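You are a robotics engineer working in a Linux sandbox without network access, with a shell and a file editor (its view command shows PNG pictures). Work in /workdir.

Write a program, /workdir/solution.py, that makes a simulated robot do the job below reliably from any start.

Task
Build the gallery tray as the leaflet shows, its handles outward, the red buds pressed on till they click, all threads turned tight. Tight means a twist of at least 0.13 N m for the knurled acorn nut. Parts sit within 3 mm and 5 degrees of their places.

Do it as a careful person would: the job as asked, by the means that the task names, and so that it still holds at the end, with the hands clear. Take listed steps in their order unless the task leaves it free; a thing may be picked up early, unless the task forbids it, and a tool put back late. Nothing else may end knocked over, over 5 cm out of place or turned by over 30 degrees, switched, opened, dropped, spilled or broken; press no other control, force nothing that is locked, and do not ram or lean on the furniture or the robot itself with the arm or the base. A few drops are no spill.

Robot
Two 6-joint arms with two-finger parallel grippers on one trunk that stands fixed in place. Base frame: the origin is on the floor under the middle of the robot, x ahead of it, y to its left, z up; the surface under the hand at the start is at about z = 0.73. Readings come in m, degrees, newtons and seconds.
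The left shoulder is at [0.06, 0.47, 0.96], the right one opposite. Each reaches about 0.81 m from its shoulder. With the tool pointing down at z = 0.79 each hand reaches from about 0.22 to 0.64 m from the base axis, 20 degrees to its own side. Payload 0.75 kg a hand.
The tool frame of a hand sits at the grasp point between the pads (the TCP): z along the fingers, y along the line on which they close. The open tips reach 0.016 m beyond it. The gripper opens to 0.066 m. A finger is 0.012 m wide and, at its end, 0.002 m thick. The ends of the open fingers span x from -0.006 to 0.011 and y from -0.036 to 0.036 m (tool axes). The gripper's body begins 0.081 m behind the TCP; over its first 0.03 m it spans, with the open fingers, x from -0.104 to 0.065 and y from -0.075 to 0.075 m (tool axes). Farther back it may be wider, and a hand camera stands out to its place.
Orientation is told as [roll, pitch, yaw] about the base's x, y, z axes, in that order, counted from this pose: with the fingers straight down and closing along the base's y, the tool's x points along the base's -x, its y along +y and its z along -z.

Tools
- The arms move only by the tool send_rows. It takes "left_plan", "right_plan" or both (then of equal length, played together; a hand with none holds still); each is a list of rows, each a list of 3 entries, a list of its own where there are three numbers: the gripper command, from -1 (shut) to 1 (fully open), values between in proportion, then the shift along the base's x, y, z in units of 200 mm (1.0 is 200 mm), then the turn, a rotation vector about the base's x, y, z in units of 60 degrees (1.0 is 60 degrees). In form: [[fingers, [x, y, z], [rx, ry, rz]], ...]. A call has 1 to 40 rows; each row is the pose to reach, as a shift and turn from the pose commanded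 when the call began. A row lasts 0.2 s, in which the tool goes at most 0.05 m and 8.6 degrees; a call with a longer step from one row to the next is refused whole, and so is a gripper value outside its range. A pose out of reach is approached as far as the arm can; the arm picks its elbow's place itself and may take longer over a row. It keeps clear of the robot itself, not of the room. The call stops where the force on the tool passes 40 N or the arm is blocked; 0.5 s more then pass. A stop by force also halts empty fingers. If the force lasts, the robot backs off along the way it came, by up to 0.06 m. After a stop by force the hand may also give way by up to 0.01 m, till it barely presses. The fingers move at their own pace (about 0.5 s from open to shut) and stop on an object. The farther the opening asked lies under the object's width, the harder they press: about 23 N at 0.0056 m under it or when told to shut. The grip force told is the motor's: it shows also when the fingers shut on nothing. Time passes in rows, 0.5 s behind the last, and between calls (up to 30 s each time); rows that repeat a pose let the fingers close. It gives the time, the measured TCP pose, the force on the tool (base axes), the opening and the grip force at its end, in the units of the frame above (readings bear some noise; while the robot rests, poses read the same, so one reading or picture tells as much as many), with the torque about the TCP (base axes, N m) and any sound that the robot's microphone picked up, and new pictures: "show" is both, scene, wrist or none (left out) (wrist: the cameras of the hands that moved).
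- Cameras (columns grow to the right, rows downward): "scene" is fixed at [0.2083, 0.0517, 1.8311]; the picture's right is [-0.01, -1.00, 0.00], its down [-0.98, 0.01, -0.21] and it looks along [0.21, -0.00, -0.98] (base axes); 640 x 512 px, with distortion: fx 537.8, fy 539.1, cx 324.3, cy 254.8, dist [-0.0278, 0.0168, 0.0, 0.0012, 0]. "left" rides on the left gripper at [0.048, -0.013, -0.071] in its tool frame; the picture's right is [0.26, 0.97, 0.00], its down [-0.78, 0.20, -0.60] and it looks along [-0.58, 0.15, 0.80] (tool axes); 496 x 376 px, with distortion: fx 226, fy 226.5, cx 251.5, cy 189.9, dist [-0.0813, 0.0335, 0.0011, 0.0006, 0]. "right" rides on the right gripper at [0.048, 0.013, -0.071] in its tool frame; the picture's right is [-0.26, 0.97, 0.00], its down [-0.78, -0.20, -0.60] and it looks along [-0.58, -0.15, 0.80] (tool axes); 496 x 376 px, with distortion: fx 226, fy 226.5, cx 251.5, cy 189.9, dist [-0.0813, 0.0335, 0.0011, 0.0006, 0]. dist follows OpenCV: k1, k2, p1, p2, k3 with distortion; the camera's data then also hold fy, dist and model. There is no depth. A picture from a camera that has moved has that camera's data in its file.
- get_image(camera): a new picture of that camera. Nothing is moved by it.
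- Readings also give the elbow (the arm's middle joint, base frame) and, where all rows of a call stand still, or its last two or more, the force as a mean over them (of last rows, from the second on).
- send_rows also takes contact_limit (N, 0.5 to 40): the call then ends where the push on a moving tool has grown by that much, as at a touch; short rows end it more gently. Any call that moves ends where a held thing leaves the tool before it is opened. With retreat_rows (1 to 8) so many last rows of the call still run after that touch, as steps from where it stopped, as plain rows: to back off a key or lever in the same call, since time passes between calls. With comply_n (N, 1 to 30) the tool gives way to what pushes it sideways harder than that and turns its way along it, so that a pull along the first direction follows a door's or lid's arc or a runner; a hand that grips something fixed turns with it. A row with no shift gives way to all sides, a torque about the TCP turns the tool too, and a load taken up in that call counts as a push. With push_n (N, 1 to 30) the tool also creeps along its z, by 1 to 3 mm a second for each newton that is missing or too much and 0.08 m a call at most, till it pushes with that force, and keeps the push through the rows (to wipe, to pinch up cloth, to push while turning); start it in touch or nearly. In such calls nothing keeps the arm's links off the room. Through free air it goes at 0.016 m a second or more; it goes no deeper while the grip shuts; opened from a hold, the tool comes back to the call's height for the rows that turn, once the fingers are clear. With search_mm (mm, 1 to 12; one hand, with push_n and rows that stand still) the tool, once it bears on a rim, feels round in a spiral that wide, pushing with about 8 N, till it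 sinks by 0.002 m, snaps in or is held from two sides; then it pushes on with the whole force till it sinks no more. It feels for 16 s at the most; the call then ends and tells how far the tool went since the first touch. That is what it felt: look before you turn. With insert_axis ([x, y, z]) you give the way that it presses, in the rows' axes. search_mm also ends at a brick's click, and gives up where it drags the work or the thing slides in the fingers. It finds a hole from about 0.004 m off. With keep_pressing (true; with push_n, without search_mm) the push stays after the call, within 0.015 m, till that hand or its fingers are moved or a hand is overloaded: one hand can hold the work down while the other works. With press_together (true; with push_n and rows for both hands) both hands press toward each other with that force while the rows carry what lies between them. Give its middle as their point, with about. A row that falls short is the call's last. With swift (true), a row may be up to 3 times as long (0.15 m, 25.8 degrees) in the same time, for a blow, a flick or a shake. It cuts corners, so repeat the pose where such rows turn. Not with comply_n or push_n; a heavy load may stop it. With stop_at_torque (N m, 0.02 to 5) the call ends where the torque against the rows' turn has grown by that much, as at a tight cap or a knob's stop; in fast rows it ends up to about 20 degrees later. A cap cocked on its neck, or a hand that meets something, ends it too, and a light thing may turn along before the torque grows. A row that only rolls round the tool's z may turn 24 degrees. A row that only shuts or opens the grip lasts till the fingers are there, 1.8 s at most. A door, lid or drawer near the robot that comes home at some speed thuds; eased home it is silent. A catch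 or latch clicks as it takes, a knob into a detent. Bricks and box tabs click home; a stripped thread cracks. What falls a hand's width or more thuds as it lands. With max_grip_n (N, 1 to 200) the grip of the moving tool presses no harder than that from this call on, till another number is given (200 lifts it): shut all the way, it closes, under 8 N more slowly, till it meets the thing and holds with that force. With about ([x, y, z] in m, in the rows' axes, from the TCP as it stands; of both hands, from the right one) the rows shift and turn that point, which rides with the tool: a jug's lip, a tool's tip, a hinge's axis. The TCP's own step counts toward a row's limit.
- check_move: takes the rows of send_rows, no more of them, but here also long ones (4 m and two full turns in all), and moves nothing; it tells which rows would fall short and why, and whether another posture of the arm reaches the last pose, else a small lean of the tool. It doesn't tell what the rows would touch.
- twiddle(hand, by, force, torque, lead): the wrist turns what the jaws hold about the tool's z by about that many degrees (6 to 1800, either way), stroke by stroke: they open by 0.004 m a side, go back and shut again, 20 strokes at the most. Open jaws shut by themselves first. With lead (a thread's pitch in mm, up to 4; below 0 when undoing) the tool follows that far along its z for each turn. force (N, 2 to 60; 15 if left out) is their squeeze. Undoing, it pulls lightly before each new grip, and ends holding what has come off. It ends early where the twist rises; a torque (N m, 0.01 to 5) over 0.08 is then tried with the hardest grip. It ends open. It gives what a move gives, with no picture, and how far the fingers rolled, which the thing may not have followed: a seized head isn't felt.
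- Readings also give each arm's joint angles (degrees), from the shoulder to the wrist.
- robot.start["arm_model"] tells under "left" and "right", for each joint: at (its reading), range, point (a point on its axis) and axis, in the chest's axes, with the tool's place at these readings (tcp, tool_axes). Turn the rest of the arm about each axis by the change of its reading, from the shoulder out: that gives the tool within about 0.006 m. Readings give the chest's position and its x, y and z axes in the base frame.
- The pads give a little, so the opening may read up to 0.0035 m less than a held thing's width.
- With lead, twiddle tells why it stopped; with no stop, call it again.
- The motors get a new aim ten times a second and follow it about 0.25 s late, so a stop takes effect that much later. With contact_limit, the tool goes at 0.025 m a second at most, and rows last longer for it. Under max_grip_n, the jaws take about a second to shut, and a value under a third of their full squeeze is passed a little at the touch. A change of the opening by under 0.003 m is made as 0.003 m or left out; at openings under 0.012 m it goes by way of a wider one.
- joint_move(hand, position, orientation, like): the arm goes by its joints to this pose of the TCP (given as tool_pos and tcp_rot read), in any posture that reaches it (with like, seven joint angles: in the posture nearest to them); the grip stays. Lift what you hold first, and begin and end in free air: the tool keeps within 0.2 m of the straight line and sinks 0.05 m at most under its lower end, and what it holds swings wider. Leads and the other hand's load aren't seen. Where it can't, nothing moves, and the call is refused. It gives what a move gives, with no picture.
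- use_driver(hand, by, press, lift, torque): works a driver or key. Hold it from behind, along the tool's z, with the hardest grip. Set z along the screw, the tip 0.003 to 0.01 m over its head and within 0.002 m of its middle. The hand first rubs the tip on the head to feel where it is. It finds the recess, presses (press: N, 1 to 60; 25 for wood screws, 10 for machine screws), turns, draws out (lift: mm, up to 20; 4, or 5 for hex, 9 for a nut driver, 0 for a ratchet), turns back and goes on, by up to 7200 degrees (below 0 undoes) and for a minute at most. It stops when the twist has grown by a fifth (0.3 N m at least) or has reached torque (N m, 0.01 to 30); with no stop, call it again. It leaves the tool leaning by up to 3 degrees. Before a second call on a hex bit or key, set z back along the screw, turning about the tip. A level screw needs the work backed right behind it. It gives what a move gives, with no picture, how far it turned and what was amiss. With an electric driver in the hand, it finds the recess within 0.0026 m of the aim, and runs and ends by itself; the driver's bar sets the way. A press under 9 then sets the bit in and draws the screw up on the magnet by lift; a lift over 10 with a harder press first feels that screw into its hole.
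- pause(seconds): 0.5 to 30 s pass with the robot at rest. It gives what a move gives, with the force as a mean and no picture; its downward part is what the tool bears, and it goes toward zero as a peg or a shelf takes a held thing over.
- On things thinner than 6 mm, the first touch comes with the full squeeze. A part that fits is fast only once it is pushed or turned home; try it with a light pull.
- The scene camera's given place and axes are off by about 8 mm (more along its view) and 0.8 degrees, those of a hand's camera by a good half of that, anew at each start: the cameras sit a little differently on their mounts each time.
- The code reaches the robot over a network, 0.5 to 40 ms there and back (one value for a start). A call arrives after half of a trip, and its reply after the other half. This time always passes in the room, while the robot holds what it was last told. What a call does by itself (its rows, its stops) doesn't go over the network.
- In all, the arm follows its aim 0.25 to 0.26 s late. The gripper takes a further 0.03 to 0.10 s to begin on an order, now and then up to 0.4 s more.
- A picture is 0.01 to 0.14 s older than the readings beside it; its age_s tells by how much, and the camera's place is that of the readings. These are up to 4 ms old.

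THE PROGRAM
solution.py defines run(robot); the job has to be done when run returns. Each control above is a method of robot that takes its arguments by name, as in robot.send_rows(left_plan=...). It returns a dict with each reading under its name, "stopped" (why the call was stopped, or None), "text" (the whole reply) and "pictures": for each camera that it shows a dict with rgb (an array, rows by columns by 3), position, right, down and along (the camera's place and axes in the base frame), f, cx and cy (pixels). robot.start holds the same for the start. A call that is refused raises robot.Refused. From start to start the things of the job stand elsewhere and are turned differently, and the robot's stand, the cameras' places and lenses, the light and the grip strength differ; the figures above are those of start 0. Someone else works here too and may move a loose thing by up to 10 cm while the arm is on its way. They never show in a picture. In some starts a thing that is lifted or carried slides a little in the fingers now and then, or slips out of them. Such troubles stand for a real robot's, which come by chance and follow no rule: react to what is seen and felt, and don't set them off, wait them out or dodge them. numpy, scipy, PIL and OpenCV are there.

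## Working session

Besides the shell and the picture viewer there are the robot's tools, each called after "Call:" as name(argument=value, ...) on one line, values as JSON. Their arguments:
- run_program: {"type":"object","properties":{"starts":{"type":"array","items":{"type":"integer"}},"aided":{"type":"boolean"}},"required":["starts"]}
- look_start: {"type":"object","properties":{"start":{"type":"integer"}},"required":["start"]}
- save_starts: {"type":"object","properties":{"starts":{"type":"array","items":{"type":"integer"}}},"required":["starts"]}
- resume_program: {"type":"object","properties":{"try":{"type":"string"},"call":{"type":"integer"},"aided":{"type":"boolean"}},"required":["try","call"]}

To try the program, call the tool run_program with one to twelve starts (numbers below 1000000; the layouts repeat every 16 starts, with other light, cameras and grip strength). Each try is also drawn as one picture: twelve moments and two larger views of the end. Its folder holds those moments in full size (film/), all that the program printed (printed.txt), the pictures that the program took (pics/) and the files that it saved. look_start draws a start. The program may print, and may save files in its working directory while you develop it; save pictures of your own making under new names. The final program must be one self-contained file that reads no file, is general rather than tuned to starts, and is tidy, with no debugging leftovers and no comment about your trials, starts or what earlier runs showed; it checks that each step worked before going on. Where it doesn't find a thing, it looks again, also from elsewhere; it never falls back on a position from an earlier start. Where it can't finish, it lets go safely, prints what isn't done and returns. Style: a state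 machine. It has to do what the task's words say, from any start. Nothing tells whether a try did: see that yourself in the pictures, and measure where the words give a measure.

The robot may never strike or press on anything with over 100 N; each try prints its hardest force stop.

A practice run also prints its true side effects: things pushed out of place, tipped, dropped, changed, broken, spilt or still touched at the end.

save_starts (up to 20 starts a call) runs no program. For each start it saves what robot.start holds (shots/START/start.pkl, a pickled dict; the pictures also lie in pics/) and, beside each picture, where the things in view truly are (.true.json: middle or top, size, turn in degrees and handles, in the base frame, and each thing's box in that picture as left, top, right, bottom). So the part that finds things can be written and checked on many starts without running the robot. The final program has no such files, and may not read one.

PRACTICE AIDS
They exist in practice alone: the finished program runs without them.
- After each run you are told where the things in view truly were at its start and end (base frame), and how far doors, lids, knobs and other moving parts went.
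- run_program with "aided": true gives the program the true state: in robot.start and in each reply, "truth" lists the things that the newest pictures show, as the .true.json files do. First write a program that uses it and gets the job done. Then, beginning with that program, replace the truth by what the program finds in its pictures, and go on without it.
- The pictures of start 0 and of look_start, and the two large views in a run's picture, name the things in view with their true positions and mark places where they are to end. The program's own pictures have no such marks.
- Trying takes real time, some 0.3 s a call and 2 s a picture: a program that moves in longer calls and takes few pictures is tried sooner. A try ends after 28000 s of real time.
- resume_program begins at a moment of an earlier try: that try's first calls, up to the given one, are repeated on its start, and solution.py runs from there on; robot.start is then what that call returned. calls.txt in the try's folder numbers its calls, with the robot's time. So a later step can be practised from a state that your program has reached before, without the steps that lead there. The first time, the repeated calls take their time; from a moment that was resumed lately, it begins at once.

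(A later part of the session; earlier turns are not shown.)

```bash
cd /workdir; cat src/d_world.py
```

```text
# ---------------------------------------------------------------- what is where

# How near in height (mm) and tilt (degrees) a thing must seem to resting to be taken as doing so.
SETTLING = {'frame': (3, 3), 'plate': (3, 3), 'handle': (3, 6), 'baluster': (5, 26), 'nut': (5, 28), 'bud': (5, 28),
            'rosette': (3, 12)}


def doubt(sideways, upward, tilt, yaw):
    """A pose's covariance in the base's axes from spreads in mm and degrees."""
    return np.diag(np.array([sideways * MM, sideways * MM, upward * MM, tilt * DEG, tilt * DEG, yaw * DEG]) ** 2)


def carried(jacobian, lever):
    """The Jacobian of a pose that rides on another at this lever."""
    return np.r_[jacobian[:3] - skew(lever) @ jacobian[3:], jacobian[3:]]


def doubt_about(axes, lever, shifts, turns):
    """The covariance of a pose that may shift (mm) along these axes and turn (degrees) about a point at -lever."""
    J = carried(np.kron(np.eye(2), axes), lever) * np.r_[np.array(shifts) * MM, np.array(turns) * DEG]
    return J @ J.T


class Thing:
    """A rigid thing whose pose is held relative to its parent: the base (None), a hand or the frame."""

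    def __init__(self, world, kind, R, p, covariance, parent=None):
        self.world, self.kind, self.slots = world, kind, world.take_slots(6)
        self.lost, self.failures, self.misfits, self.spurned = False, 0, 0, []
        self.put(R, p, covariance, parent)

    def put(self, R, p, covariance, parent=None):
        base_R, base_p = parent.pose() if parent else (np.eye(3), np.zeros(3))
        self.parent, self.own_R, self.own_p = parent, base_R.T @ R, (p - base_p) @ base_R
        self.world.covariance[self.slots] = self.world.covariance[:, self.slots] = 0
        self.loosen(covariance)

    def loosen(self, covariance):
        axes = np.kron(np.eye(2), self.parent.R if self.parent else np.eye(3))
        self.world.covariance[np.ix_(self.slots, self.slots)] += axes.T @ covariance @ axes

    def pose(self):
        if not self.parent:
            return self.own_R, self.own_p
        R, p = self.parent.pose()
        return R @ self.own_R, p + R @ self.own_p

    @property
    def R(self):
        return self.pose()[0]

    @property
    def p(self):
        return self.pose()[1]

    @property
    def middle(self):
        R, p = self.pose()
        return p + R @ MIDDLE[self.kind] if self.kind in MIDDLE else p

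    def model(self):
        return (self.kind, *self.pose())

    def cloud(self):
        R, p = self.pose()
        return CLOUDS[self.kind] @ R.T + p

    def jacobian(self):
        if self.parent:
            R = self.parent.R
            J = carried(self.parent.jacobian(), R @ self.own_p)
        else:
            R, J = np.eye(3), np.zeros((6, len(self.world.covariance)))
        J[:, self.slots] += np.kron(np.eye(2), R)
        return J

    def correct(self, change):
        self.own_p, self.own_R = self.own_p + change[:3], turn(change[3:]) @ self.own_R


class World:
    """One Kalman filter over the arms' errors, the cameras' mounts and the poses of all things."""

    def __init__(self):
        self.covariance, self.corrected = np.zeros((300, 300)), np.zeros(300)
        self.free_slots = list(range(300))
        self.hands, self.things, self.mat, self.last_seen = [], [], None, {}

    def take_slots(self, count):
        taken, self.free_slots = self.free_slots[:count], self.free_slots[count:]
        return taken

    def add(self, kind, R, p, covariance):
        self.things.append(Thing(self, kind, R, p, covariance))
        return self.things[-1]

    def forget(self, thing):
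        if thing.kind in MIDDLE and thing in self.things:
            self.things.remove(thing)
            self.free_slots += thing.slots
        thing.lost, thing.misfits, self.last_seen[thing.kind] = True, 0, thing.p
        if thing.parent in self.hands:
            thing.put(*thing.pose(), doubt(0, 0, 0, 0))

    def known(self, *kinds):
        return [t for t in self.things if (t.kind in kinds or not kinds) and not t.lost
                and not (t.parent and t.parent.lost)]

    def loose(self, *kinds):
        return [t for t in self.known(*kinds) if not t.parent]

    def inside_mat(self, p):
        """How far points lie within the mat's edges."""
        return (BOARD - abs((p - self.mat.p) @ self.mat.R)[..., :2]).min(-1)

    def floor_at(self, p, margin=0.):
        """The height of the plate, the mat or the table under points; plate and mat count as wider by margin."""
        floor = np.where(self.inside_mat(p) > -margin, MAT_TOP, TABLE_TOP)
        for plate in self.known('plate'):
            if plate.parent not in self.hands:
                own = (p - plate.p) @ plate.R
                height = plate.p[2] + own[..., :2] @ plate.R[2, :2] + 2.2 * MM
                within = (np.array([.132, .092]) - abs(own[..., :2])).min(-1)
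                floor = np.where(within > np.where(p[..., 2] > height - .01, -margin, .009), height, floor)
        return floor

    def ground(self, points):
        """The height of the mat or the table if all these points are over the one or the other."""
        inside = self.inside_mat(points)
        return MAT_TOP if inside.min() > 0 else TABLE_TOP if inside.max() < -2 * MM else np.inf

    def rest(self, thing):
        """If the thing stands or lies wholly on the mat or on the table, it has a resting tilt and that height."""
        R, p = thing.pose()
        floor, J = self.ground(FEET[thing.kind] @ R.T + p), thing.jacobian()
        height, tilt = SETTLING[thing.kind]
        up = max((rot_y(roll * DEG)[2] for roll in (RESTING_ROLLS if thing.kind == 'handle' else [0])), key=R[2].dot)
        drop = p[2] + (CLOUDS[thing.kind] @ up).min() - floor
        if abs(drop) < height * MM and R[2] @ up > np.cos(tilt * DEG):
            information = np.diag([(.3 * MM) ** -2] + [((.6 if thing.kind in MIDDLE else .1) * DEG) ** -2] * 2)
            self.measure(J[2:5], information, information @ [-drop, *np.cross(R @ up, UP)[:2]])
        elif thing.kind in ('baluster', 'nut', 'bud'):
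            cloud = thing.cloud()
            lowest = cloud[cloud[:, 2].argmin()]
            drop = lowest[2] - self.ground(np.array([thing.middle + side * .008 * R[:, 2] for side in (1, -1)]))
            lean = min(np.array(RESTING_TILTS[thing.kind]) * DEG - tilt_of(R), key=abs)
            if abs(drop) < 7 * MM and abs(lean) < 17 * DEG:
                rows = np.array([carried(J, lowest - p)[2], unit(np.cross(UP, R[:, 2])) @ J[3:]])
                information = np.diag([(1 * MM) ** -2, ((3 if thing.kind == 'baluster' else 8) * DEG) ** -2])
                self.measure(rows, information, information @ [-drop, lean])

    def measure(self, J, information, pull):
        cross = self.covariance @ J.T
        gain = cross @ np.linalg.inv(np.eye(len(J)) + information @ J @ cross)
        self.covariance -= gain @ information @ cross.T
        self.covariance = (self.covariance + self.covariance.T) / 2
        self.correct(gain @ pull)

    def correct(self, change):
        self.corrected += change
        for node in self.hands + [h.camera for h in self.hands] + self.things + [self.mat] * bool(self.mat):
            node.correct(change[node.slots])

    @contextmanager
    def looking_back(self):
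        """Afterwards the hands stand again as they do now, whichever earlier views were entered."""
        now = [(hand, hand.joints, hand.opening) for hand in self.hands]
        try:
            yield
        finally:
            for hand, joints, opening in now:
                hand.stand_at(joints, opening)

    def enter(self, view):
        """Sets the view's hand as it stood when the picture was taken."""
        view.hand.stand_at(view.joints, view.opening)
        view.R, view.eye = view.hand.camera.pose()

    def models(self, view, without=None):
        things = [t for t in self.known() + view.hand.fingers if t is not without]
        return [t.model() for t in things if t.kind not in RADIUS or view.shows(t.middle, -60)]

    def relative(self, view, thing):
        """The Jacobian and the covariance of a thing's pose as the camera sees it."""
        J = thing.jacobian() - carried(view.hand.camera.jacobian(), thing.p - view.eye)
        return J, J @ self.covariance @ J.T + doubt(.03, .03, .02, .02)

    def of_tray(self, thing):
        return isinstance(thing.parent, Thing) or thing.kind == 'frame' and not thing.parent

    def track(self, view, thing):
        """Measures a known thing in the view; follows it if it was nudged and forgets it if it is gone."""
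        view.R, view.eye = view.hand.camera.pose()
        small, fixed = thing.kind in RADIUS, thing is self.mat or thing in view.hand.fingers
        J, spread = self.relative(view, thing)
        setting = self.models(view, thing), .33 if small else .5, bool(thing.parent)
        fit = Fit(view, thing.model(), spread, *setting)
        if not fit.size:
            return fit
        if (fit.share < .6 or fit.strain > 22) and not fixed and not self.of_tray(thing):
            nudge = doubt(4, 3, 12, 20) if small else doubt(4, 4, 5, 3) if thing.parent else doubt(6, .5, .4, 3)
            second = Fit(view, thing.model(), spread + nudge, *setting)
            better = second.share > max(.6, fit.share + (.12 if fit.strain < 22 else -.05))
            if better and second.size > (8 if small else 20):
                thing.loosen(nudge)
                fit = second
            fit.present = max(fit.present, second.present if second.share > .45 else 0)
        fit.taken = fit.share > .5 and fit.strain < 40
        if fit.taken:
            self.measure(J, fit.information, fit.pull)
        elif small and not thing.parent and view.misses(thing.cloud()):
            self.forget(thing)
        return fit

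    def track_tray(self, view, frame):
        """Measures frame, plate and rail; takes them to have been nudged if, together, they then fit much better."""
        members = [t for kind in LARGE[:3] for t in self.known(kind) if frame in (t, t.parent)]
        covariance, corrected = self.covariance.copy(), self.corrected.copy()

        def attempt(nudge):
            self.correct(corrected - self.corrected)
            self.covariance = covariance.copy()
            frame.loosen(nudge)
            fits = {t: self.track(view, t) for t in members}
            size = sum(fit.size for fit in fits.values())
            return sum(fit.size * fit.share * (fit.strain < 40) for fit in fits.values()) / (size + 1e-9), size, fits

        nudges = doubt(0, 0, 0, 0), doubt(1.3, .2, .1, .5), doubt(6, .5, .4, 3)
        share, size, fits = attempt(nudges[0])
        if share > .58 or size < 40:
            return fits
        shares = [max(share, .4)] + [attempt(nudge)[0] - margin for nudge, margin in zip(nudges[1:], (.07, .17))]
        return attempt(nudges[np.argmax(shares)])[2]

    def judge(self, thing, fits):
        """Forgets a large part if its place is bare, or if view after view disagrees with it and all that it bears."""
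        fits = [fit for t, fit in fits.items() if thing in (t, t.parent) and t.kind not in RADIUS]
        size, agreeing, bare = np.sum([[f.size, f.size * f.share, f.size * f.bare] for f in fits] + [[0, 0, 0]], 0)
        if size > (45 if thing.kind == 'handle' else 90):
            thing.misfits = 0 if agreeing > .45 * size else thing.misfits + (agreeing < .3 * size)
            if agreeing < .25 * size and bare > .55 * size or thing.misfits > 2:
                self.forget(thing)

    def observe(self, view):
        """Takes in all that a view shows; returns the fit of each thing in it."""
        self.enter(view)
        fits = {thing: self.track(view, thing) for thing in view.hand.fingers + [self.mat]}
        for frame in self.loose('frame'):
            fits.update(self.track_tray(view, frame))
        for thing in sorted(self.known(), key=lambda t: (t.parent is view.hand, (*LARGE, t.kind).index(t.kind))):
            if thing not in fits and (thing.kind not in RADIUS or view.shows(thing.middle, -10)):
                fits[thing] = self.track(view, thing)
        self.enter(view)
        if not any(hand.held and hand.held.kind in LARGE[:3] for hand in self.hands):
            for thing in self.loose(*LARGE):
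                self.judge(thing, fits)
        for thing in self.loose(*MIDDLE):
            fit, distance = fits.get(thing), norm(thing.p - view.eye)
            deceptive = thing.kind == 'bud' or thing.kind == 'handle' and distance < .17
            if fit and fit.size and distance < .26 and (fit.share < (.85 if thing.kind in RADIUS else .6) or deceptive):
                fits[thing] = self.reconsider(view, thing) or fit
        for kind in MIDDLE:
            if kind in RADIUS or len(self.known(kind)) < COUNT[kind]:
                self.spot(view, kind)
        for thing in self.loose(*FEET):
            self.rest(thing)
        return {t: fit for t, fit in fits.items() if fit.size}

    def resting_poses(self, kind, eye, ray):
        """The poses, with their doubts, in which a part whose middle lies on this ray may rest."""
        def at_height(z):
            return eye + ray * (z - eye[2]) / ray[2]

        floors = {round(float(self.floor_at(at_height(MAT_TOP + z * MM), margin * MM)), 3)
                  for z, margin in ((8, -10), (8, 10), (32, -5))}
        spread = doubt(3, 1.5 * len(floors), 5 * len(floors), 12)
        if kind == 'handle':
            turns = [rot_z(yaw * DEG) @ rot_y(roll * DEG) for roll in RESTING_ROLLS for yaw in range(0, 360, 15)]
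            heights = [t.cloud()[:, 2].max() for t in self.known(*LARGE[:3])
                       if np.linalg.norm(t.cloud() - at_height(t.p[2] + .015), axis=1).min() < .045]
            floors |= {round(z, 2) for top in heights for z in (top, top - .025) if z > MAT_TOP + .005}
            spread = doubt(5, 8, 10, 8) if len(floors) > 2 else doubt(4, 2, 1.2 * len(floors) ** 2, 8)
        else:
            spans = {180: 1, 90: 180 if kind in ('baluster', 'rosette') else 360}
            turns = [np.eye(3)] + [rot_z(yaw * DEG) @ rot_y(tilt * DEG) for tilt in RESTING_TILTS[kind]
                                   for yaw in range(0, spans.get(tilt, 360), 30)]
        for R, floor in product(turns, floors):
            rise = -((CLOUDS[kind] - MIDDLE[kind]) @ R[2]).min()
            yield R, at_height(floor + rise) - R @ MIDDLE[kind], spread

    def guess(self, view, kind, pixel, others, rival=None):
        """The best pose of a part near this pixel, with its doubt; None if none fits or beats the rival."""
        ray, small = view.rays(pixel)[0], kind in RADIUS
        distance = (MAT_TOP + 8 * MM - view.eye[2]) / min(ray[2], -1e-3)
        if not .05 < distance < .36 or self.inside_mat(view.eye + ray * distance) < -.14:
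            return None
        half = int(view.focal[0] / 2 * (.017 if small else .066) / distance / (ray @ view.R[:, 2]) ** 1.5) + 2
        stride = 1 + half // 28
        half //= stride
        slide = half // 2
        steps = stride * np.arange(-half - slide, half + slide + 1)
        cells = np.round((pixel - .5) / 2).astype(int) + np.stack(np.meshgrid(steps, steps), -1)
        held = np.clip(cells, 0, view.size // 2 - 1)
        rays = view.rays(cells * 2 + .5).reshape(*cells.shape[:2], 3)
        chances = view.chances[:, held[..., 1], held[..., 0]]
        met = cast([m for m in others if m[0] in MIDDLE], view.eye, rays.reshape(-1, 3))[2]
        hidden = (cells != held).any(-1) | (met >= 0).reshape(cells.shape[:2])
        classes, own = CLASSES[kind] + [HOLE], chances[CLASSES[kind]].sum(0)
        chances[[HANDLE_TOP, HANDLE_SIDE]] += .6 * chances[[HANDLE_SIDE, HANDLE_TOP]]
        gains = np.stack([np.where(hidden, -.3, np.log((chances[c] + .15 * own + .7 * chances[FINGER] + .03)
                                                       / (1.03 - own - .5 * chances[HOLE]))) for c in classes], -1)

        def painted(R, p, window):
            shown = cast([(kind, R, p)], view.eye, window.reshape(-1, 3))[1].reshape(window.shape[:2])
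            return (shown[..., None] == classes).astype('f4')

        ranked = []
        for R, p, spread in self.resting_poses(kind, view.eye, ray):
            scores = cv2.matchTemplate(gains.astype('f4'), painted(R, p, rays[slide:-slide, slide:-slide]),
                                       cv2.TM_CCORR)
            row, column = np.unravel_index(scores.argmax(), scores.shape)
            before, after = rays[half + slide, half + slide], rays[half + row, half + column]
            drop = p[2] + R[2] @ MIDDLE[kind] - view.eye[2]
            ranked.append((scores.max(), R, p + drop * (after / after[2] - before / before[2]), spread))
        ranked.sort(key=lambda entry: -entry[0])
        best, result = (painted(*rival, rays) * gains).sum() * 1.04 if rival else 0, None
        for _, R, p, spread in ranked[:3 if small else 8]:
            fit = Fit(view, (kind, R, p), spread, others)
            score = (painted(fit.R, fit.p, rays) * gains).sum() * (1 if small or R[2, 2] > .5 else .9) - fit.strain * 2
            way = fit.p + fit.R @ MIDDLE[kind] - view.eye
            covered = cast([m for m in others if m[0] in LARGE], view.eye, unit(way)[None])[0][0] < norm(way) - .01
            clear = fit.size > 9 and not covered if small else fit.size > 60
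            if fit.share > (.6 if small else .55) and clear and score > max(best, 0):
                best, result = score, (fit.R, fit.p, spread)
        return result

    def reconsider(self, view, thing):
        """Gives a thing another posture if that explains the view better; returns its fit then."""
        better = self.guess(view, thing.kind, view.project(thing.middle), self.models(view, thing), thing.pose())
        if better:
            thing.put(*better)
            return self.track(view, thing)
        return None

    def spot(self, view, kind):
        """Adds the parts of this kind that the view shows and no known thing explains."""
        mask = np.isin(view.labels, CLASSES[kind])
        mask |= (view.labels == HOLE) & (cv2.dilate(mask.astype('u1'), np.ones((7, 7))) > 0)
        for _ in range(8 if kind in RADIUS else 2):
            if len(rows) < 20:
                return
            explaining = [t.model() for t in self.known(*MIDDLE)]
            mask[rows, columns] = cast(explaining, view.eye, view.rays(np.c_[columns, rows] * 2 + .5))[2] < 0
            depth = cv2.GaussianBlur(cv2.distanceTransform(np.pad(mask, 1).astype('u1'), cv2.DIST_L2, 3), (0, 0), 1.5)
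            if depth.max() < 1.6:
                return
            row, column = np.array(np.unravel_index(depth.argmax(), depth.shape)) - 1
            rows, columns = np.mgrid[:mask.shape[0], :mask.shape[1]]
            blob = np.hypot(rows - row, columns - column) <= (1.5 if kind in RADIUS else 11) * depth.max() + 1
            if kind == 'handle':
                row, column = rows[blob & mask].mean(), columns[blob & mask].mean()
            large_enough = kind in RADIUS or (blob & mask).sum() > 120
            found = large_enough and self.guess(view, kind, np.array([column, row]) * 2 + .5, self.models(view))
            if found and len(self.free_slots) > 30:
                for old in self.loose(*RADIUS):
                    if norm(old.middle - found[1] - found[0] @ MIDDLE[kind]) < 12 * MM:
                        self.forget(old)
                self.track(view, self.add(kind, *found))
            mask &= ~blob

    def plan_view(self, views, layers, step):
        """For each (class, height) a map from above, over all views: 1 where it shows, -1 where it doesn't."""
        x, y = np.meshgrid(np.arange(.05, .9, step), np.arange(-.75, .85, step), indexing='ij')
        maps = []
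        for wanted, height in layers:
            points, total, weight = np.stack([x, y, np.full(x.shape, height)], -1), 0, .15
            for view in views:
                self.enter(view)
                cells = ((view.project(points) - .5) / 2).astype('f4')
                against = view.chances[OTHER] + (wanted != MAT) * view.chances[MAT]
                near = view.shows(points) * np.minimum(.3 / np.linalg.norm(points - view.eye, axis=-1), 1) ** 4
                pro, contra = (cv2.remap(m, cells, None, cv2.INTER_LINEAR) for m in (view.chances[wanted], against))
                total, weight = total + near * (pro - contra), weight + near * (pro + contra)
            maps.append(total / weight)
        return np.dstack(maps).astype('f4'), np.array([x[0, 0], y[0, 0]])

    def match(self, kind, views, layers, floor, step, yaws):
        """The level pose at which a large part fits the views best, and the share of it that they confirm."""
        evidence, corner = self.plan_view(views, [(c, floor + z) for c, z in layers], step)
        for thing in self.known(kind):
            for x, y in (thing.cloud()[:, :2] - corner) / step:
                cv2.circle(evidence, (int(y), int(x)), 2, (0,) * 4, -1)
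        half = int(np.linalg.norm(CLOUDS[kind][:, :2], axis=1).max() / step) + 1
        x, y = np.mgrid[-half:half + 1, -half:half + 1] * step
        rays = unit(np.c_[x.ravel(), y.ravel(), np.full(x.size, -3.)])
        met = cast([(kind, np.eye(3), np.zeros(3))], 3 * UP, rays)[1].reshape(x.shape)
        stencil = (met[..., None] == [c for c, _ in layers]).astype('f4')
        evidence, best = np.pad(evidence, ((half, half), (half, half), (0, 0))), (-1,)
        for yaw in yaws:
            turned = cv2.warpAffine(stencil, cv2.getRotationMatrix2D((half, half), yaw, 1), x.shape)
            scores = cv2.matchTemplate(evidence, turned.reshape(stencil.shape), cv2.TM_CCORR) / stencil.sum()
            if scores.max() > best[0]:
                best = scores.max(), rot_z(yaw * DEG), np.r_[
                    corner + step * np.array(np.unravel_index(scores.argmax(), scores.shape)), floor]
        return best

    def calibrate(self, views):
        """Finds the mat and the large parts in the first views and, by them, the errors of arms and cameras."""
        score, R, p = self.match('mat', views, [(MAT, 0)], MAT_TOP, 8 * MM, range(0, 180, 3))
        if score < .25:
            return False
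        self.mat = Thing(self, 'mat', R, p, doubt(20, .1, .03, 2))
        start = self.covariance.copy()
        lasting = [slot for hand in self.hands for slot in hand.slots[:9] + hand.camera.slots]
        for round_ in range(6):
            if round_ >= 3:
                self.locate_missing(views, LARGE)
            self.covariance = start.copy()
            for thing in self.things:
                thing.loosen(doubt(6, 4, 2.5, 2))
            drift = np.linalg.solve(start[np.ix_(lasting, lasting)], self.corrected[lasting])
            for view in views:
                self.enter(view)
                for thing in view.hand.fingers + [self.mat] + self.known():
                    self.track(view, thing)
            self.correct(-self.covariance[:, lasting] @ drift)
        return True

    def locate_missing(self, views, kinds):
        for kind in kinds:
            while sum(t.kind == kind and not t.lost for t in self.things) < COUNT[kind] and self.locate(kind, views):
                pass

    def locate(self, kind, views):
        """Looks in the views for a large part that isn't known; returns whether it found one."""
        layers = {'frame': [(FRAME_TOP, 22 * MM)], 'plate': [(FLOOR, 2.5 * MM)], 'rail': [(RAIL_TOP, 12 * MM)],
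                  'handle': [(HANDLE_TOP, 8 * MM), (LOOP, 23 * MM)]}[kind]
        yaws = range(0, 360, 8) if kind == 'handle' else range(0, 180, 4)
        old = next((t for t in self.things if t.kind == kind and t.lost), None)
        load = [t for t in self.things if t.kind == 'plate' and old and t.parent is old]
        if load:
            score, R, p = self.match('plate', views, [(FLOOR, 24 * MM)], MAT_TOP, 3 * MM, yaws)
            R = R if R[:, 0] @ old.R[:, 0] > 0 else rot_z(np.pi) @ R
        else:
            floors = [MAT_TOP] + [MAT_TOP + .025, MAT_TOP + .05, MAT_TOP + .075] * bool(old)
            score, R, p = max((self.match(kind, views, layers, floor, 3 * MM, yaws) for floor in floors),
                              key=lambda found: found[0])
        if score < .2:
            return False
        spread = doubt(6, 8, 5, 3) if old else doubt(4, 4, 4 if kind == 'handle' else 2.5, 3)
        thing = old or self.add(kind, R, p, spread)
        thing.lost = False
        for _ in range(2):
            thing.put(R, p, spread)
            fits = []
            for view in sorted(views, key=lambda v: norm(v.eye - p)):
                self.enter(view)
                fits += [self.track(view, t) for t in load + [thing]]
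            R, p = thing.pose()
        if sum(f.size * f.share for f in fits) < max(.5 * sum(f.size for f in fits), 40):
            self.forget(thing)
        return not thing.lost
```

```bash
cd /workdir; cat tt; grep -n -i "setback\|stopped" runs/040_start58/trace.txt | cut -c1-200 | head -40
```

```text
#!/bin/bash
./trc runs/$1 $2 $3 ${4:-150} | grep -v " find \|free_h\|let_go\| pick \|go r\| search" | sed 's/  */ /g; s/\[ /[/g; s/ q \[.*//; s/; the commanded.*//'
127:  81  141.7     SETBACK the frame slipped out of the fingers
418: 277  409.1       SETBACK there is no way to take the baluster
830: 586  873.6     SETBACK there is no way to take the nut
1240: 954 1427.8     SETBACK the fingers did not close on the rosette
1382:1052 1563.0     SETBACK the frame is not where it was
1387:1054 1568.2       !! stopped in row 10 (left hand): the held thing left the tool; the commanded pose is now the measured one []
1388:1054 1568.2       SETBACK stopped in row 10 (left hand): the held thing left the tool; the commanded pose is now the measured one
1451:1093 1637.9     SETBACK the bud has turned in the fingers
1455:1094 1639.7     SETBACK there is no place for the bud
1477:1106 1657.1       SETBACK there is no way to take the bud
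1487:1109 1665.8       !! stopped in row 23 (left hand): the force on the tool passed its limit at 53 N (the readings are from after the stop); the commanded pose is now the measured one []
1488:1109 1665.8       SETBACK stopped in row 23 (left hand): the force on the tool passed its limit at 53 N (the readings are from after the stop); the commanded pose is now the measured one
1505:1117 1682.2       SETBACK the bud is not where it was
1544:1136 1710.8       SETBACK the handle is not where it was
1556:1140 1722.6       SETBACK the bud is not where it was
1570:1146 1738.4       SETBACK the bud is not where it was
1584:1152 1750.4       SETBACK the bud is not where it was
1594:1156 1757.2     SETBACK there is no way to take the plate
1604:1160 1764.3     SETBACK there is no way to take the plate
1614:1164 1769.1     SETBACK there is no way to take the plate
1624:1168 1775.4     SETBACK there is no way to take the plate
1634:1172 1781.9     SETBACK there is no way to take the plate
1644:1176 1786.6     SETBACK there is no way to take the plate
1654:1180 1793.5     SETBACK there is no way to take the plate
1664:1184 1798.7     SETBACK there is no way to take the plate
1674:1188 1804.5     SETBACK there is no way to take the plate
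1684:1192 1811.4     SETBACK there is no way to take the plate
1694:1196 1816.7     SETBACK there is no way to take the plate
1704:1200 1822.6     SETBACK there is no way to take the plate
```

```bash
cd /workdir; sed -n 1335,1500p runs/040_start58/trace.txt | cut -c1-230; ls runs/040_start58/ck | tail -40 | tr '\n' ' '
```

```text
1011 1507.6   grasp [bud@[349 307 740],[left]]
1012 1512.6     go l 3 [348.9 303.5 787.8] miss [-0.5 -0.1 -0. ] [-0.1 -0.  -0.1]  op28.8 Fz2 q [ 29  18 125   2  35 -55]
1013 1512.6     look l 1013 plat:0.91/109 rail:0.75/71 | 
1014 1514.4     go l 1 [349.  303.6 763.1] miss [-1.   0.4 -0.2] [-0.   0.2 -0.1]  op28.8 Fz3 q [ 29  22 126   2  31 -55]
1015 1515.3     line_up 1.2 [-0.8  0.9  0. ] h4.8
1016 1516.5     sink 758.1 miss 0.6 off [-0.1  0.5  0.6] op28.8 Fz2
1017 1517.8     fingers [] -> 14.8
1017 1517.8 mount [[seat-bud[ 0 72],seat-bud[  0 -72]]]
1017 1517.8   engage []
1018 1521.1     go l 3 [431.5 339.9 861.8] miss [-0.6 -0.6  0.2] [ 0.1 -0.1 -0.2]  op14.8 Fz1 q [ 19  16 108   2  54 -67]
1019 1521.1     look l 1019 plat:0.80/81 rail:0.80/200 fram:0.51/16 bud*:0.93/36 | frame[-1.4  0.  -0. ]t0/0 bud[-0.7  0.7 -1. ]t2/0
1020 1522.7     go l 1 [431.1 340.3 846. ] miss [0.6 0.6 0.7] [ 0.1 -0.2 -0.3]  op14.8 Fz3 q [ 19  18 109   2  51 -68]
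1021 1522.7     look l 1021 plat:0.76/72 rail:0.79/212 nut:0.00/18X bud*:0.84/34 | bud[-0.5  1.  -1.1]t1/0
1021 1522.7     feel_in [0]
1022 1524.2       go l 1 [434.6 340.3 838.3] miss [-0.1  0.6 -0.4] [-0.1 -0.1  0.1]  op14.8 Fz0 q [ 18  19 109   2  50 -68]
1024 1526.0       line_up 0.7 [-0.7 -0.3  0. ] h4.2
1025 1527.6       sink 829.3 miss 1.1 off [-2.7  0.5 -3.9] op14.8 Fz2
1026 1528.5       go l 1 [431.1 340.4 833.9] miss [ 0.3 -0.4  0.1] [-0.   0.2  0.1]  op14.8 Fz-3 q [ 19  19 109   2  50 -68]
1026 1528.5       line_up 0.5 [ 0.3 -0.4  0. ] h-0.3
1027 1530.0       !! None ['heard: snap']
1027 1530.0       sink 824.4 miss 5.0 off [ 1.3 -0.3 -4.9] op14.8 Fz6
1028 1535.7       wiggle miss [ 1.3 -0.2 -5. ]
1028 1535.7     feel_in -> False
1029 1537.0     go l 1 [432.4 340.2 841.3] miss [-2.8  2.2 -9.8] [ 0.8  1.  -0.3] T op14.8 Fz-17 q [ 19  20 109   2  50 -68]
1031 1539.2     joint_move left None [0.4267, 0.3408, 0.8514] [-1.0, -1.5, -84.9]
1031 1539.2     go l 1 [431.1 340.4 862.3] miss [ -4.5   2.5 -12.6] [0.7 1.8 0. ]  op15.0 Fz-17 q [ 19  18 109   2  54 -68]
1032 1539.2     look l 1032 plat:0.00/73X rail:0.02/230X hand:0.02/78X nut:0.00/18X rose:0.11/44X rose:0.13/45X nut:0.00/38X balu:0.00/25X balu:0.08/36X bud*:0.75/34 | bud[-0.6  0.6 -0.9]t4/7
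1033 1540.8     go l 1 [431.3 340.3 847.2] miss [-7.5  0.3 -6.5] [0.4 1.8 0.1]  op14.8 Fz-4 q [ 19  18 110   2  52 -68]
1034 1540.8     look l 1034 plat:0.02/98X rail:0.02/238X hand:0.01/66X nut:0.00/26X rose:0.03/42X nut:0.07/38X balu:0.03/27X balu:0.03/39X bud*:0.95/31 | bud[-0.4  0.4 -1.6]t4/4
1034 1540.8     feel_in [1]
1035 1542.3       go l 1 [427.8 340.5 839.9] miss [-3.5  1.  -3.3] [ 0.3  0.8 -0. ]  op14.8 Fz-8 q [ 19  18 111   2  50 -67]
1036 1543.2       go l 1 [427.8 340.5 839.9] miss [-3.1  0.7 -3.3] [ 0.2  0.7 -0. ]  op14.8 Fz-11 q [ 19  18 111   2  50 -67]
1037 1544.1       go l 1 [427.8 340.5 839.9] miss [-2.6  0.5 -2.6] [0.2 0.7 0. ]  op14.8 Fz-10 q [ 19  18 110   2  50 -67]
1038 1545.0       line_up 0.4 [-0.1 -0.4  0. ] h1.7
1039 1546.3       sink 830.9 miss 0.5 off [-1.2 -0.1 -4.5] op14.8 Fz0
1041 1548.0       joint_move left None [0.4291, 0.3382, 0.8358] [0.4, -2.3, -85.1]
1041 1548.0       go l 1 [431.3 340.4 834.9] miss [-2.3 -0.5 -0.9] [-0.1  0.4 -0.3]  op14.8 Fz-10 q [ 19  19 110   2  50 -68]
1046 1552.6       line_up 2.0 [-1.8 -0.9  0. ] h-4.1
1047 1553.9       sink 825.4 miss 5.9 off [-3.1 -0.4 -4.5] op14.8 Fz14
1048 1559.6       wiggle miss [-2.9 -0.3 -4.6]
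1048 1559.6     feel_in -> False
1049 1561.0     go l 1 [428.4 340.1 843.2] miss [ -1.4   1.8 -10.6] [0.1 0.6 0.2] T op14.8 Fz-16 q [ 18  19 110   3  50 -68]
1051 1563.0     joint_move left None [0.4294, 0.3413, 0.8524] [-0.4, -1.6, -84.8]
1051 1563.0     go l 1 [431.3 340.4 863.9] miss [ -1.9   2.9 -13.2] [0.6 1.2 0.1]  op14.8 Fz-18 q [ 18  18 108   2  54 -68]
1052 1563.0     forget [frame@[502 339 740]]
1052 1563.0     add rosette@[431 329 748] t46
1052 1563.0     look l 1052 plat:0.00/75X rail:0.47/217X/s85 fram:0.77/7 hand:0.02/82X rose:0.27/35X nut:0.00/38X balu:0.00/25X balu:0.05/35X bud*:0.91/33 | frame[ 5.7 -1.7 -9. ]t0/7 bud[-1.1  0.   0.4]t6/7
1052 1563.0     SETBACK the frame is not where it was
1052 1563.0 free_hands []
1053 1565.3   go l 1 [428.8 343.6 874.1] miss [ -4.9   1.8 -13.8] [0.6 1.8 0.1]  op14.8 Fz-18 q [ 18  17 108   2  57 -68]
1053 1565.3   find [frame]
1053 1565.3     search [[501.6 339.3 740. ],[   -0.    -0. -1000.]]
1054 1568.2       !! stopped in row 10 (left hand): the held thing left the tool; the commanded pose is now the measured one []
1054 1568.2       SETBACK stopped in row 10 (left hand): the held thing left the tool; the commanded pose is now the measured one
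1054 1568.2   lower [left]
1054 1568.2     forget [bud@[512 328 872]]
1054 1568.2   let_go [left,0.007,0.007547]
1055 1569.1     fingers [0.007] -> 6.0
1057 1571.0     joint_move left None [0.5108, 0.3181, 0.9089] [3.7, 9.5, -113.8]
1057 1571.0     go l 1 [508.8 322.  899.8] miss [ 3.6 -1.9  9.1] [-0.6 -1.1 -0.2]  op6.0 Fz-0 q [ 23  25  85 -10  66 -88]
1057 1571.0 ===== bud
1057 1571.0 find [frame]
1057 1571.0   search [[501.6 339.3 740. ],[   -0.    -0. -1000.]]
1058 1572.1     go l 1 [510.  322.5 893.5] miss [ 0.5 -0.5  0.1] [ 0.  -0.   0.1]  op65.6 Fz3 q [ 23  26  86 -11  65 -87]
1059 1572.1     look l 1059  | 
1059 1572.1   search -> True
1059 1572.1 forget [rosette@[431 329 748]]
1059 1572.1 inspect [[542.2 322.4 740.5],2]
1060 1574.9   go l 1 [558.2 364.8 907.5] miss [-0.1  1.5 -0.3] [ 0.4 -0.  -0. ]  op65.6 Fz-0 q [  6  34  70  14  76 -96]
1061 1574.9   look l 1061 plat:0.29/72X rail:0.72/393 fram:0.00/6X rose:0.09/33X rose:0.43/44X | frame[-0.2  1.9  0.3]t0/0
1062 1577.8   go l 1 [504.2 295.3 907. ] miss [-0.2 -0.6 -0.7] [-0.   0.3  0.1]  op65.6 Fz-1 q [  30   20   97  -24   52 -101]
1063 1577.8   look l 1063 plat:0.86/159 rail:0.93/417/s23 fram:0.00/8X nut:0.50/21X rose:0.05/26X | frame[-0.6  0.9  0.2]t0/0
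1063 1577.8 ===== baluster
1063 1577.8 ===== rail
1063 1577.8 ===== handle
1063 1577.8 ===== nut
1063 1577.8 ===== rosette
1063 1577.8 ===== bud
1063 1577.8 find [bud]
1063 1577.8 transfer [[bud@[369 -92 748]]]
1063 1577.8   pick [bud@[369 -92 748],[left,right],False]
1063 1577.8     grasp [bud@[369 -92 748],[left,right]]
1064 1584.2       go l 1 [310. 460. 950.] miss [-0.1  0.3 -0.3] [-0.1  0.   0.2]  op65.6 Fz0 q [  1 -18 130   2  66   6]
1066 1593.3       go r 2 [ 353.8 -101.7  779.2] miss [-0.9  0.3  0.6] [ 0.2  0.2 -0.5]  op27.0 Fz1 q [ 59  29 118 -88  15 -71]
1067 1593.3       look r 1067  | 
1068 1594.8       go r 1 [ 353.8 -101.7  779.2] miss [-0.3  0.2  1. ] [ 0.4  0.4 -0.1]  op27.0 Fz4 q [ 58  29 118 -88  14 -71]
1069 1596.1       go r 1 [ 353.8 -101.7  759.2] miss [-1.3  0.6 -0.5] [0.  0.  0.4]  op27.0 Fz4 q [  59   33  118 -100   15  -60]
1070 1597.1       line_up 2.9 [-1.7 -2.4  0. ] h4.4
1072 1599.1       sink 754.2 miss 0.3 off [-1.7 -1.2  0.3] op27.0 Fz2
1073 1600.0       fingers [] -> 14.4
1073 1600.0   put_down [right]
1075 1609.4     go r 3 [365.5  83.4 784. ] miss [ 0.8 -0.5  0.8] [ 0.  -0.4  0.2]  op14.4 Fz2 q [ 69  51  76 -65  28  86]
1076 1609.4     look r 1076 plat:0.57/78/s36 rail:0.72/25 fram:0.75/50 bud*:1.00/35 | frame[-2.4  0.3 -0.2]t0/0 bud?[372.  84. 776.]t5
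1077 1610.8     go r 1 [366.1  83.5 785.6] miss [-0.5  0.  -0.1] [-0.3 -0.3  0.3]  op14.4 Fz2 q [ 69  51  74 -56  29  77]
1078 1612.4     go r 1 [366.1  83.5 764.9] miss [ 0.6  0.1 -0.2] [-0.1 -0.2 -0. ]  op14.4 Fz4 q [ 69  54  73 -58  28  80]
1079 1613.7     go r 1 [366.1  83.5 758.9] miss [-0.2  1.5  1.7] [0.5 0.1 0.1] T op14.4 Fz2 q [ 69  54  73 -59  27  81]
1079 1613.7     let_go [right,0.01,0.035]
1080 1614.4       fingers [0.0244] -> 24.4
1081 1615.9       go r 1 [366.2  84.6 794.7] miss [-1.1  0.1 -0. ] [-0.1 -0.2  0.4]  op24.4 Fz-4 q [ 69  50  74 -55  29  76]
1081 1615.9 ===== bud
1081 1615.9 find [bud]
1081 1615.9 pick [bud@[370  88 740],[left],True]
1081 1615.9   grasp [bud@[370  88 740],[left]]
1082 1621.1     go r 2 [ 310. -380.  950.] miss [0.9 0.2 0.6] [0.  0.  0.3]  op24.4 Fz0 q [ 20 -13 126  -1  67  17]
1083 1626.5     go l 2 [368.8  84.7 787.8] miss [-0.6  0.1  0.6] [-0.1 -0.  -0.2]  op28.4 Fz2 q [ 51  40  83   3  55 -49]
1084 1626.5     look l 1084  | 
1085 1628.2     go l 1 [367.2  85.3 763.1] miss [ 0.1  1.8 -0.9] [ 0.3 -0.   0.1]  op28.4 Fz2 q [ 51  42  84   2  52 -49]
1086 1629.1     line_up 0.8 [-0.4  0.7  0. ] h3.6
1088 1631.1     sink 758.1 miss -1.4 off [ 0.2  0.  -1.4] op28.4 Fz2
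1089 1632.0     fingers [] -> 14.6
1089 1632.0 mount [[seat-bud[ 0 72],seat-bud[  0 -72]]]
1089 1632.0   engage []
1090 1636.4     go l 3 [471.4 333.8 860.2] miss [-0.2 -1.4  0.2] [ 0.  -0.1 -0.1]  op14.6 Fz2 q [ 18  23  98   2  58 -45]
1091 1636.4     look l 1091 plat:0.77/106 rail:0.93/233 fram:0.00/7X bud*:0.78/34 | frame[-1.6  0.5 -0.1]t0/0 bud?[470. 335. 852.]t3
1092 1637.9     go l 1 [471.8 334.6 845.2] miss [ 0.  -0.6  0.6] [-0.2 -0.4  0. ]  op14.6 Fz2 q [ 18  24  99   2  55 -45]
1093 1637.9     look l 1093 plat:0.87/130 rail:0.93/189 bud*:0.88/36 | bud?[469. 339. 839.]t28
1093 1637.9     SETBACK the bud has turned in the fingers
1093 1637.9 free_hands []
1094 1639.7   go l 1 [471.3 334.5 871.2] miss [-0.5 -0.2 -0.3] [-0.1  0.1  0.1]  op14.6 Fz-4 q [ 18  21  97   3  59 -45]
1094 1639.7   put_down [left]
1094 1639.7     SETBACK there is no place for the bud
1094 1639.7   lower [left]
1095 1641.1     go l 1 [470.8 334.3 861.2] miss [0.2 0.3 0.3] [ 0.1  0.  -0. ] T op14.6 Fz2 q [ 17  22  98   2  58 -45]
1096 1642.4     go l 1 [470.8 334.3 851.5] miss [0.9 0.2 0.7] [ 0.1 -0.  -0. ] T op14.6 Fz2 q [ 17  23  98   2  56 -45]
1097 1643.8     go l 1 [470.8 334.3 841.8] miss [1.7 0.4 3.2] [ 0.  -0.2 -0. ] T op14.6 Fz8 q [ 17  24  99   2  55 -45]
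1098 1645.3     go l 1 [470.8 334.3 832.1] miss [ 2.3 -0.5 10.8] [-0.2 -0.7  0. ] T op14.6 Fz17 q [ 17  24  99   2  54 -45]
1098 1645.3   let_go [left,0.007,0.05717]
1099 1646.2     fingers [0.0216] -> 21.6
1100 1647.9     go l 1 [471.5 333.3 889.1] miss [ 0.2 -0.2 -1.1] [-0.1 -0.1  0. ]  op21.6 Fz-4 q [ 18  20  96   3  62 -45]
1100 1647.9 ===== bud
1100 1647.9 find [bud]
1100 1647.9 transfer [[bud@[467 341 827]]]
1100 1647.9   pick [bud@[467 341 827],[left,right],False]
1100 1647.9     grasp [bud@[467 341 827],[left,right]]
1101 1650.8       go l 2 [475.3 334.9 871.8] miss [ 0.3 -0.7  0.7] [-0.1  0.1 -0.3]  op28.4 Fz2 q [ 19  29  85  -1  76 -11]
1102 1650.8       look l 1102 plat:0.73/166 rail:0.78/345 fram:0.00/6X rose:0.50/29X | frame[-1.6  0.9 -0.1]t0/0
1103 1653.2       go l 1 [496.7 337.9 806.3] miss [-0.6  0.2  0.8] [-0.1  0.  -0.2]  op28.4 Fz1 q [16 40 80  3 72  6]
1104 1653.2       add bud@[471 362 772] t90
1104 1653.2       look l 1104 plat:0.49/330X rail:0.82/320 fram:0.00/12X rose:0.31/87X balu:0.34/19X | frame[-1.5  0.9 -0.1]t0/0
1105 1657.1       go l 2 [516.9 328.  869.1] miss [-0.1 -0.5 -0.3] [-0.3  0.2 -0.2]  op65.6 Fz1 q [ 21  47  57  -7  98 -19]
1106 1657.1       forget [bud@[479 360 772]]
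1106 1657.1       look l 1106 plat:0.60/150 rail:0.90/455/s16 fram:0.07/14X rose:0.15/66X bud:0.00/20X | frame[-1.4  1.   0. ]t0/0
1106 1657.1       SETBACK there is no way to take the bud
1106 1657.1 free_hands []
1106 1657.1   let_go [left,0.007,0.03138]
1107 1658.2     fingers [0.066] -> 65.6
1108 1659.7     go l 1 [516.7 326.6 899.8] miss [ 0.4 -0.3  0.2] [-0.1 -0.2 -0. ]  op65.6 Fz-3 q [ 21  45  54  -7 102 -20]
1108 1659.7 ===== bud
1108 1659.7 find [bud]
1108 1659.7 transfer [[bud@[448 345 772]]]
1108 1659.7   pick [bud@[448 345 772],[left,right],False]
1108 1659.7     grasp [bud@[448 345 772],[left,right]]
1109 1665.8       !! stopped in row 23 (left hand): the force on the tool passed its limit at 53 N (the readings are from after the stop); the commanded pose is now the measured one []
1109 1665.8       SETBACK stopped in row 23 (left hand): the force on the tool passed its limit at 53 N (the readings are from after the stop); the commanded pose is now the measured one
1109 1665.8 free_hands []
1109 1665.8   let_go [left,0.007,0.0543]
1110 1666.7     fingers [0.0354] -> 35.2
1112 1669.2     joint_move left None [0.4427, 0.3379, 0.9011] [10.3, 46.1, -120.6]
1112 1669.2     go l 1 [446.7 338.5 899.8] miss [ 3.2 -1.   6.4] [-0.8 -0.7  0.4]  op35.2 Fz-2 q [ 40  16 115 -57  61 -50]
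1112 1669.2 ===== bud
1112 1669.2 find [bud]
1112 1669.2 transfer [[bud@[448 345 772]]]
1112 1669.2   pick [bud@[448 345 772],[left,right],False]
1112 1669.2     grasp [bud@[448 345 772],[left,right]]
1114 1678.1       go l 2 [448.9 345.7 811.8] miss [-1.1  1.1 -0.4] [-0.   0.3  0.2]  op23.2 Fz2 q [ 39  28 117 -63  52 140]
1115 1678.1       look l 1115 plat:0.82/126/s39 rail:0.91/149 balu:0.37/16X bud:0.00/62X | 
1154.pkl 1158.pkl 1162.pkl 1166.pkl 1170.pkl 1174.pkl 1178.pkl 1182.pkl 1186.pkl 1190.pkl 1194.pkl 1198.pkl 1206.pkl s0081.pkl s0277.pkl s0586.pkl s0954.pkl s1052.pkl s1054.pkl s1093.pkl s1094.pkl s1106.pkl s1109.pkl s1117.pkl s1136.pkl s1140.pkl s1146.pkl s1152.pkl s1156.pkl s1160.pkl s1164.pkl s1168.pkl s1172.pkl s1176.pkl s1180.pkl s1184.pkl s1188.pkl s1192.pkl s1196.pkl s1200.pkl 
```

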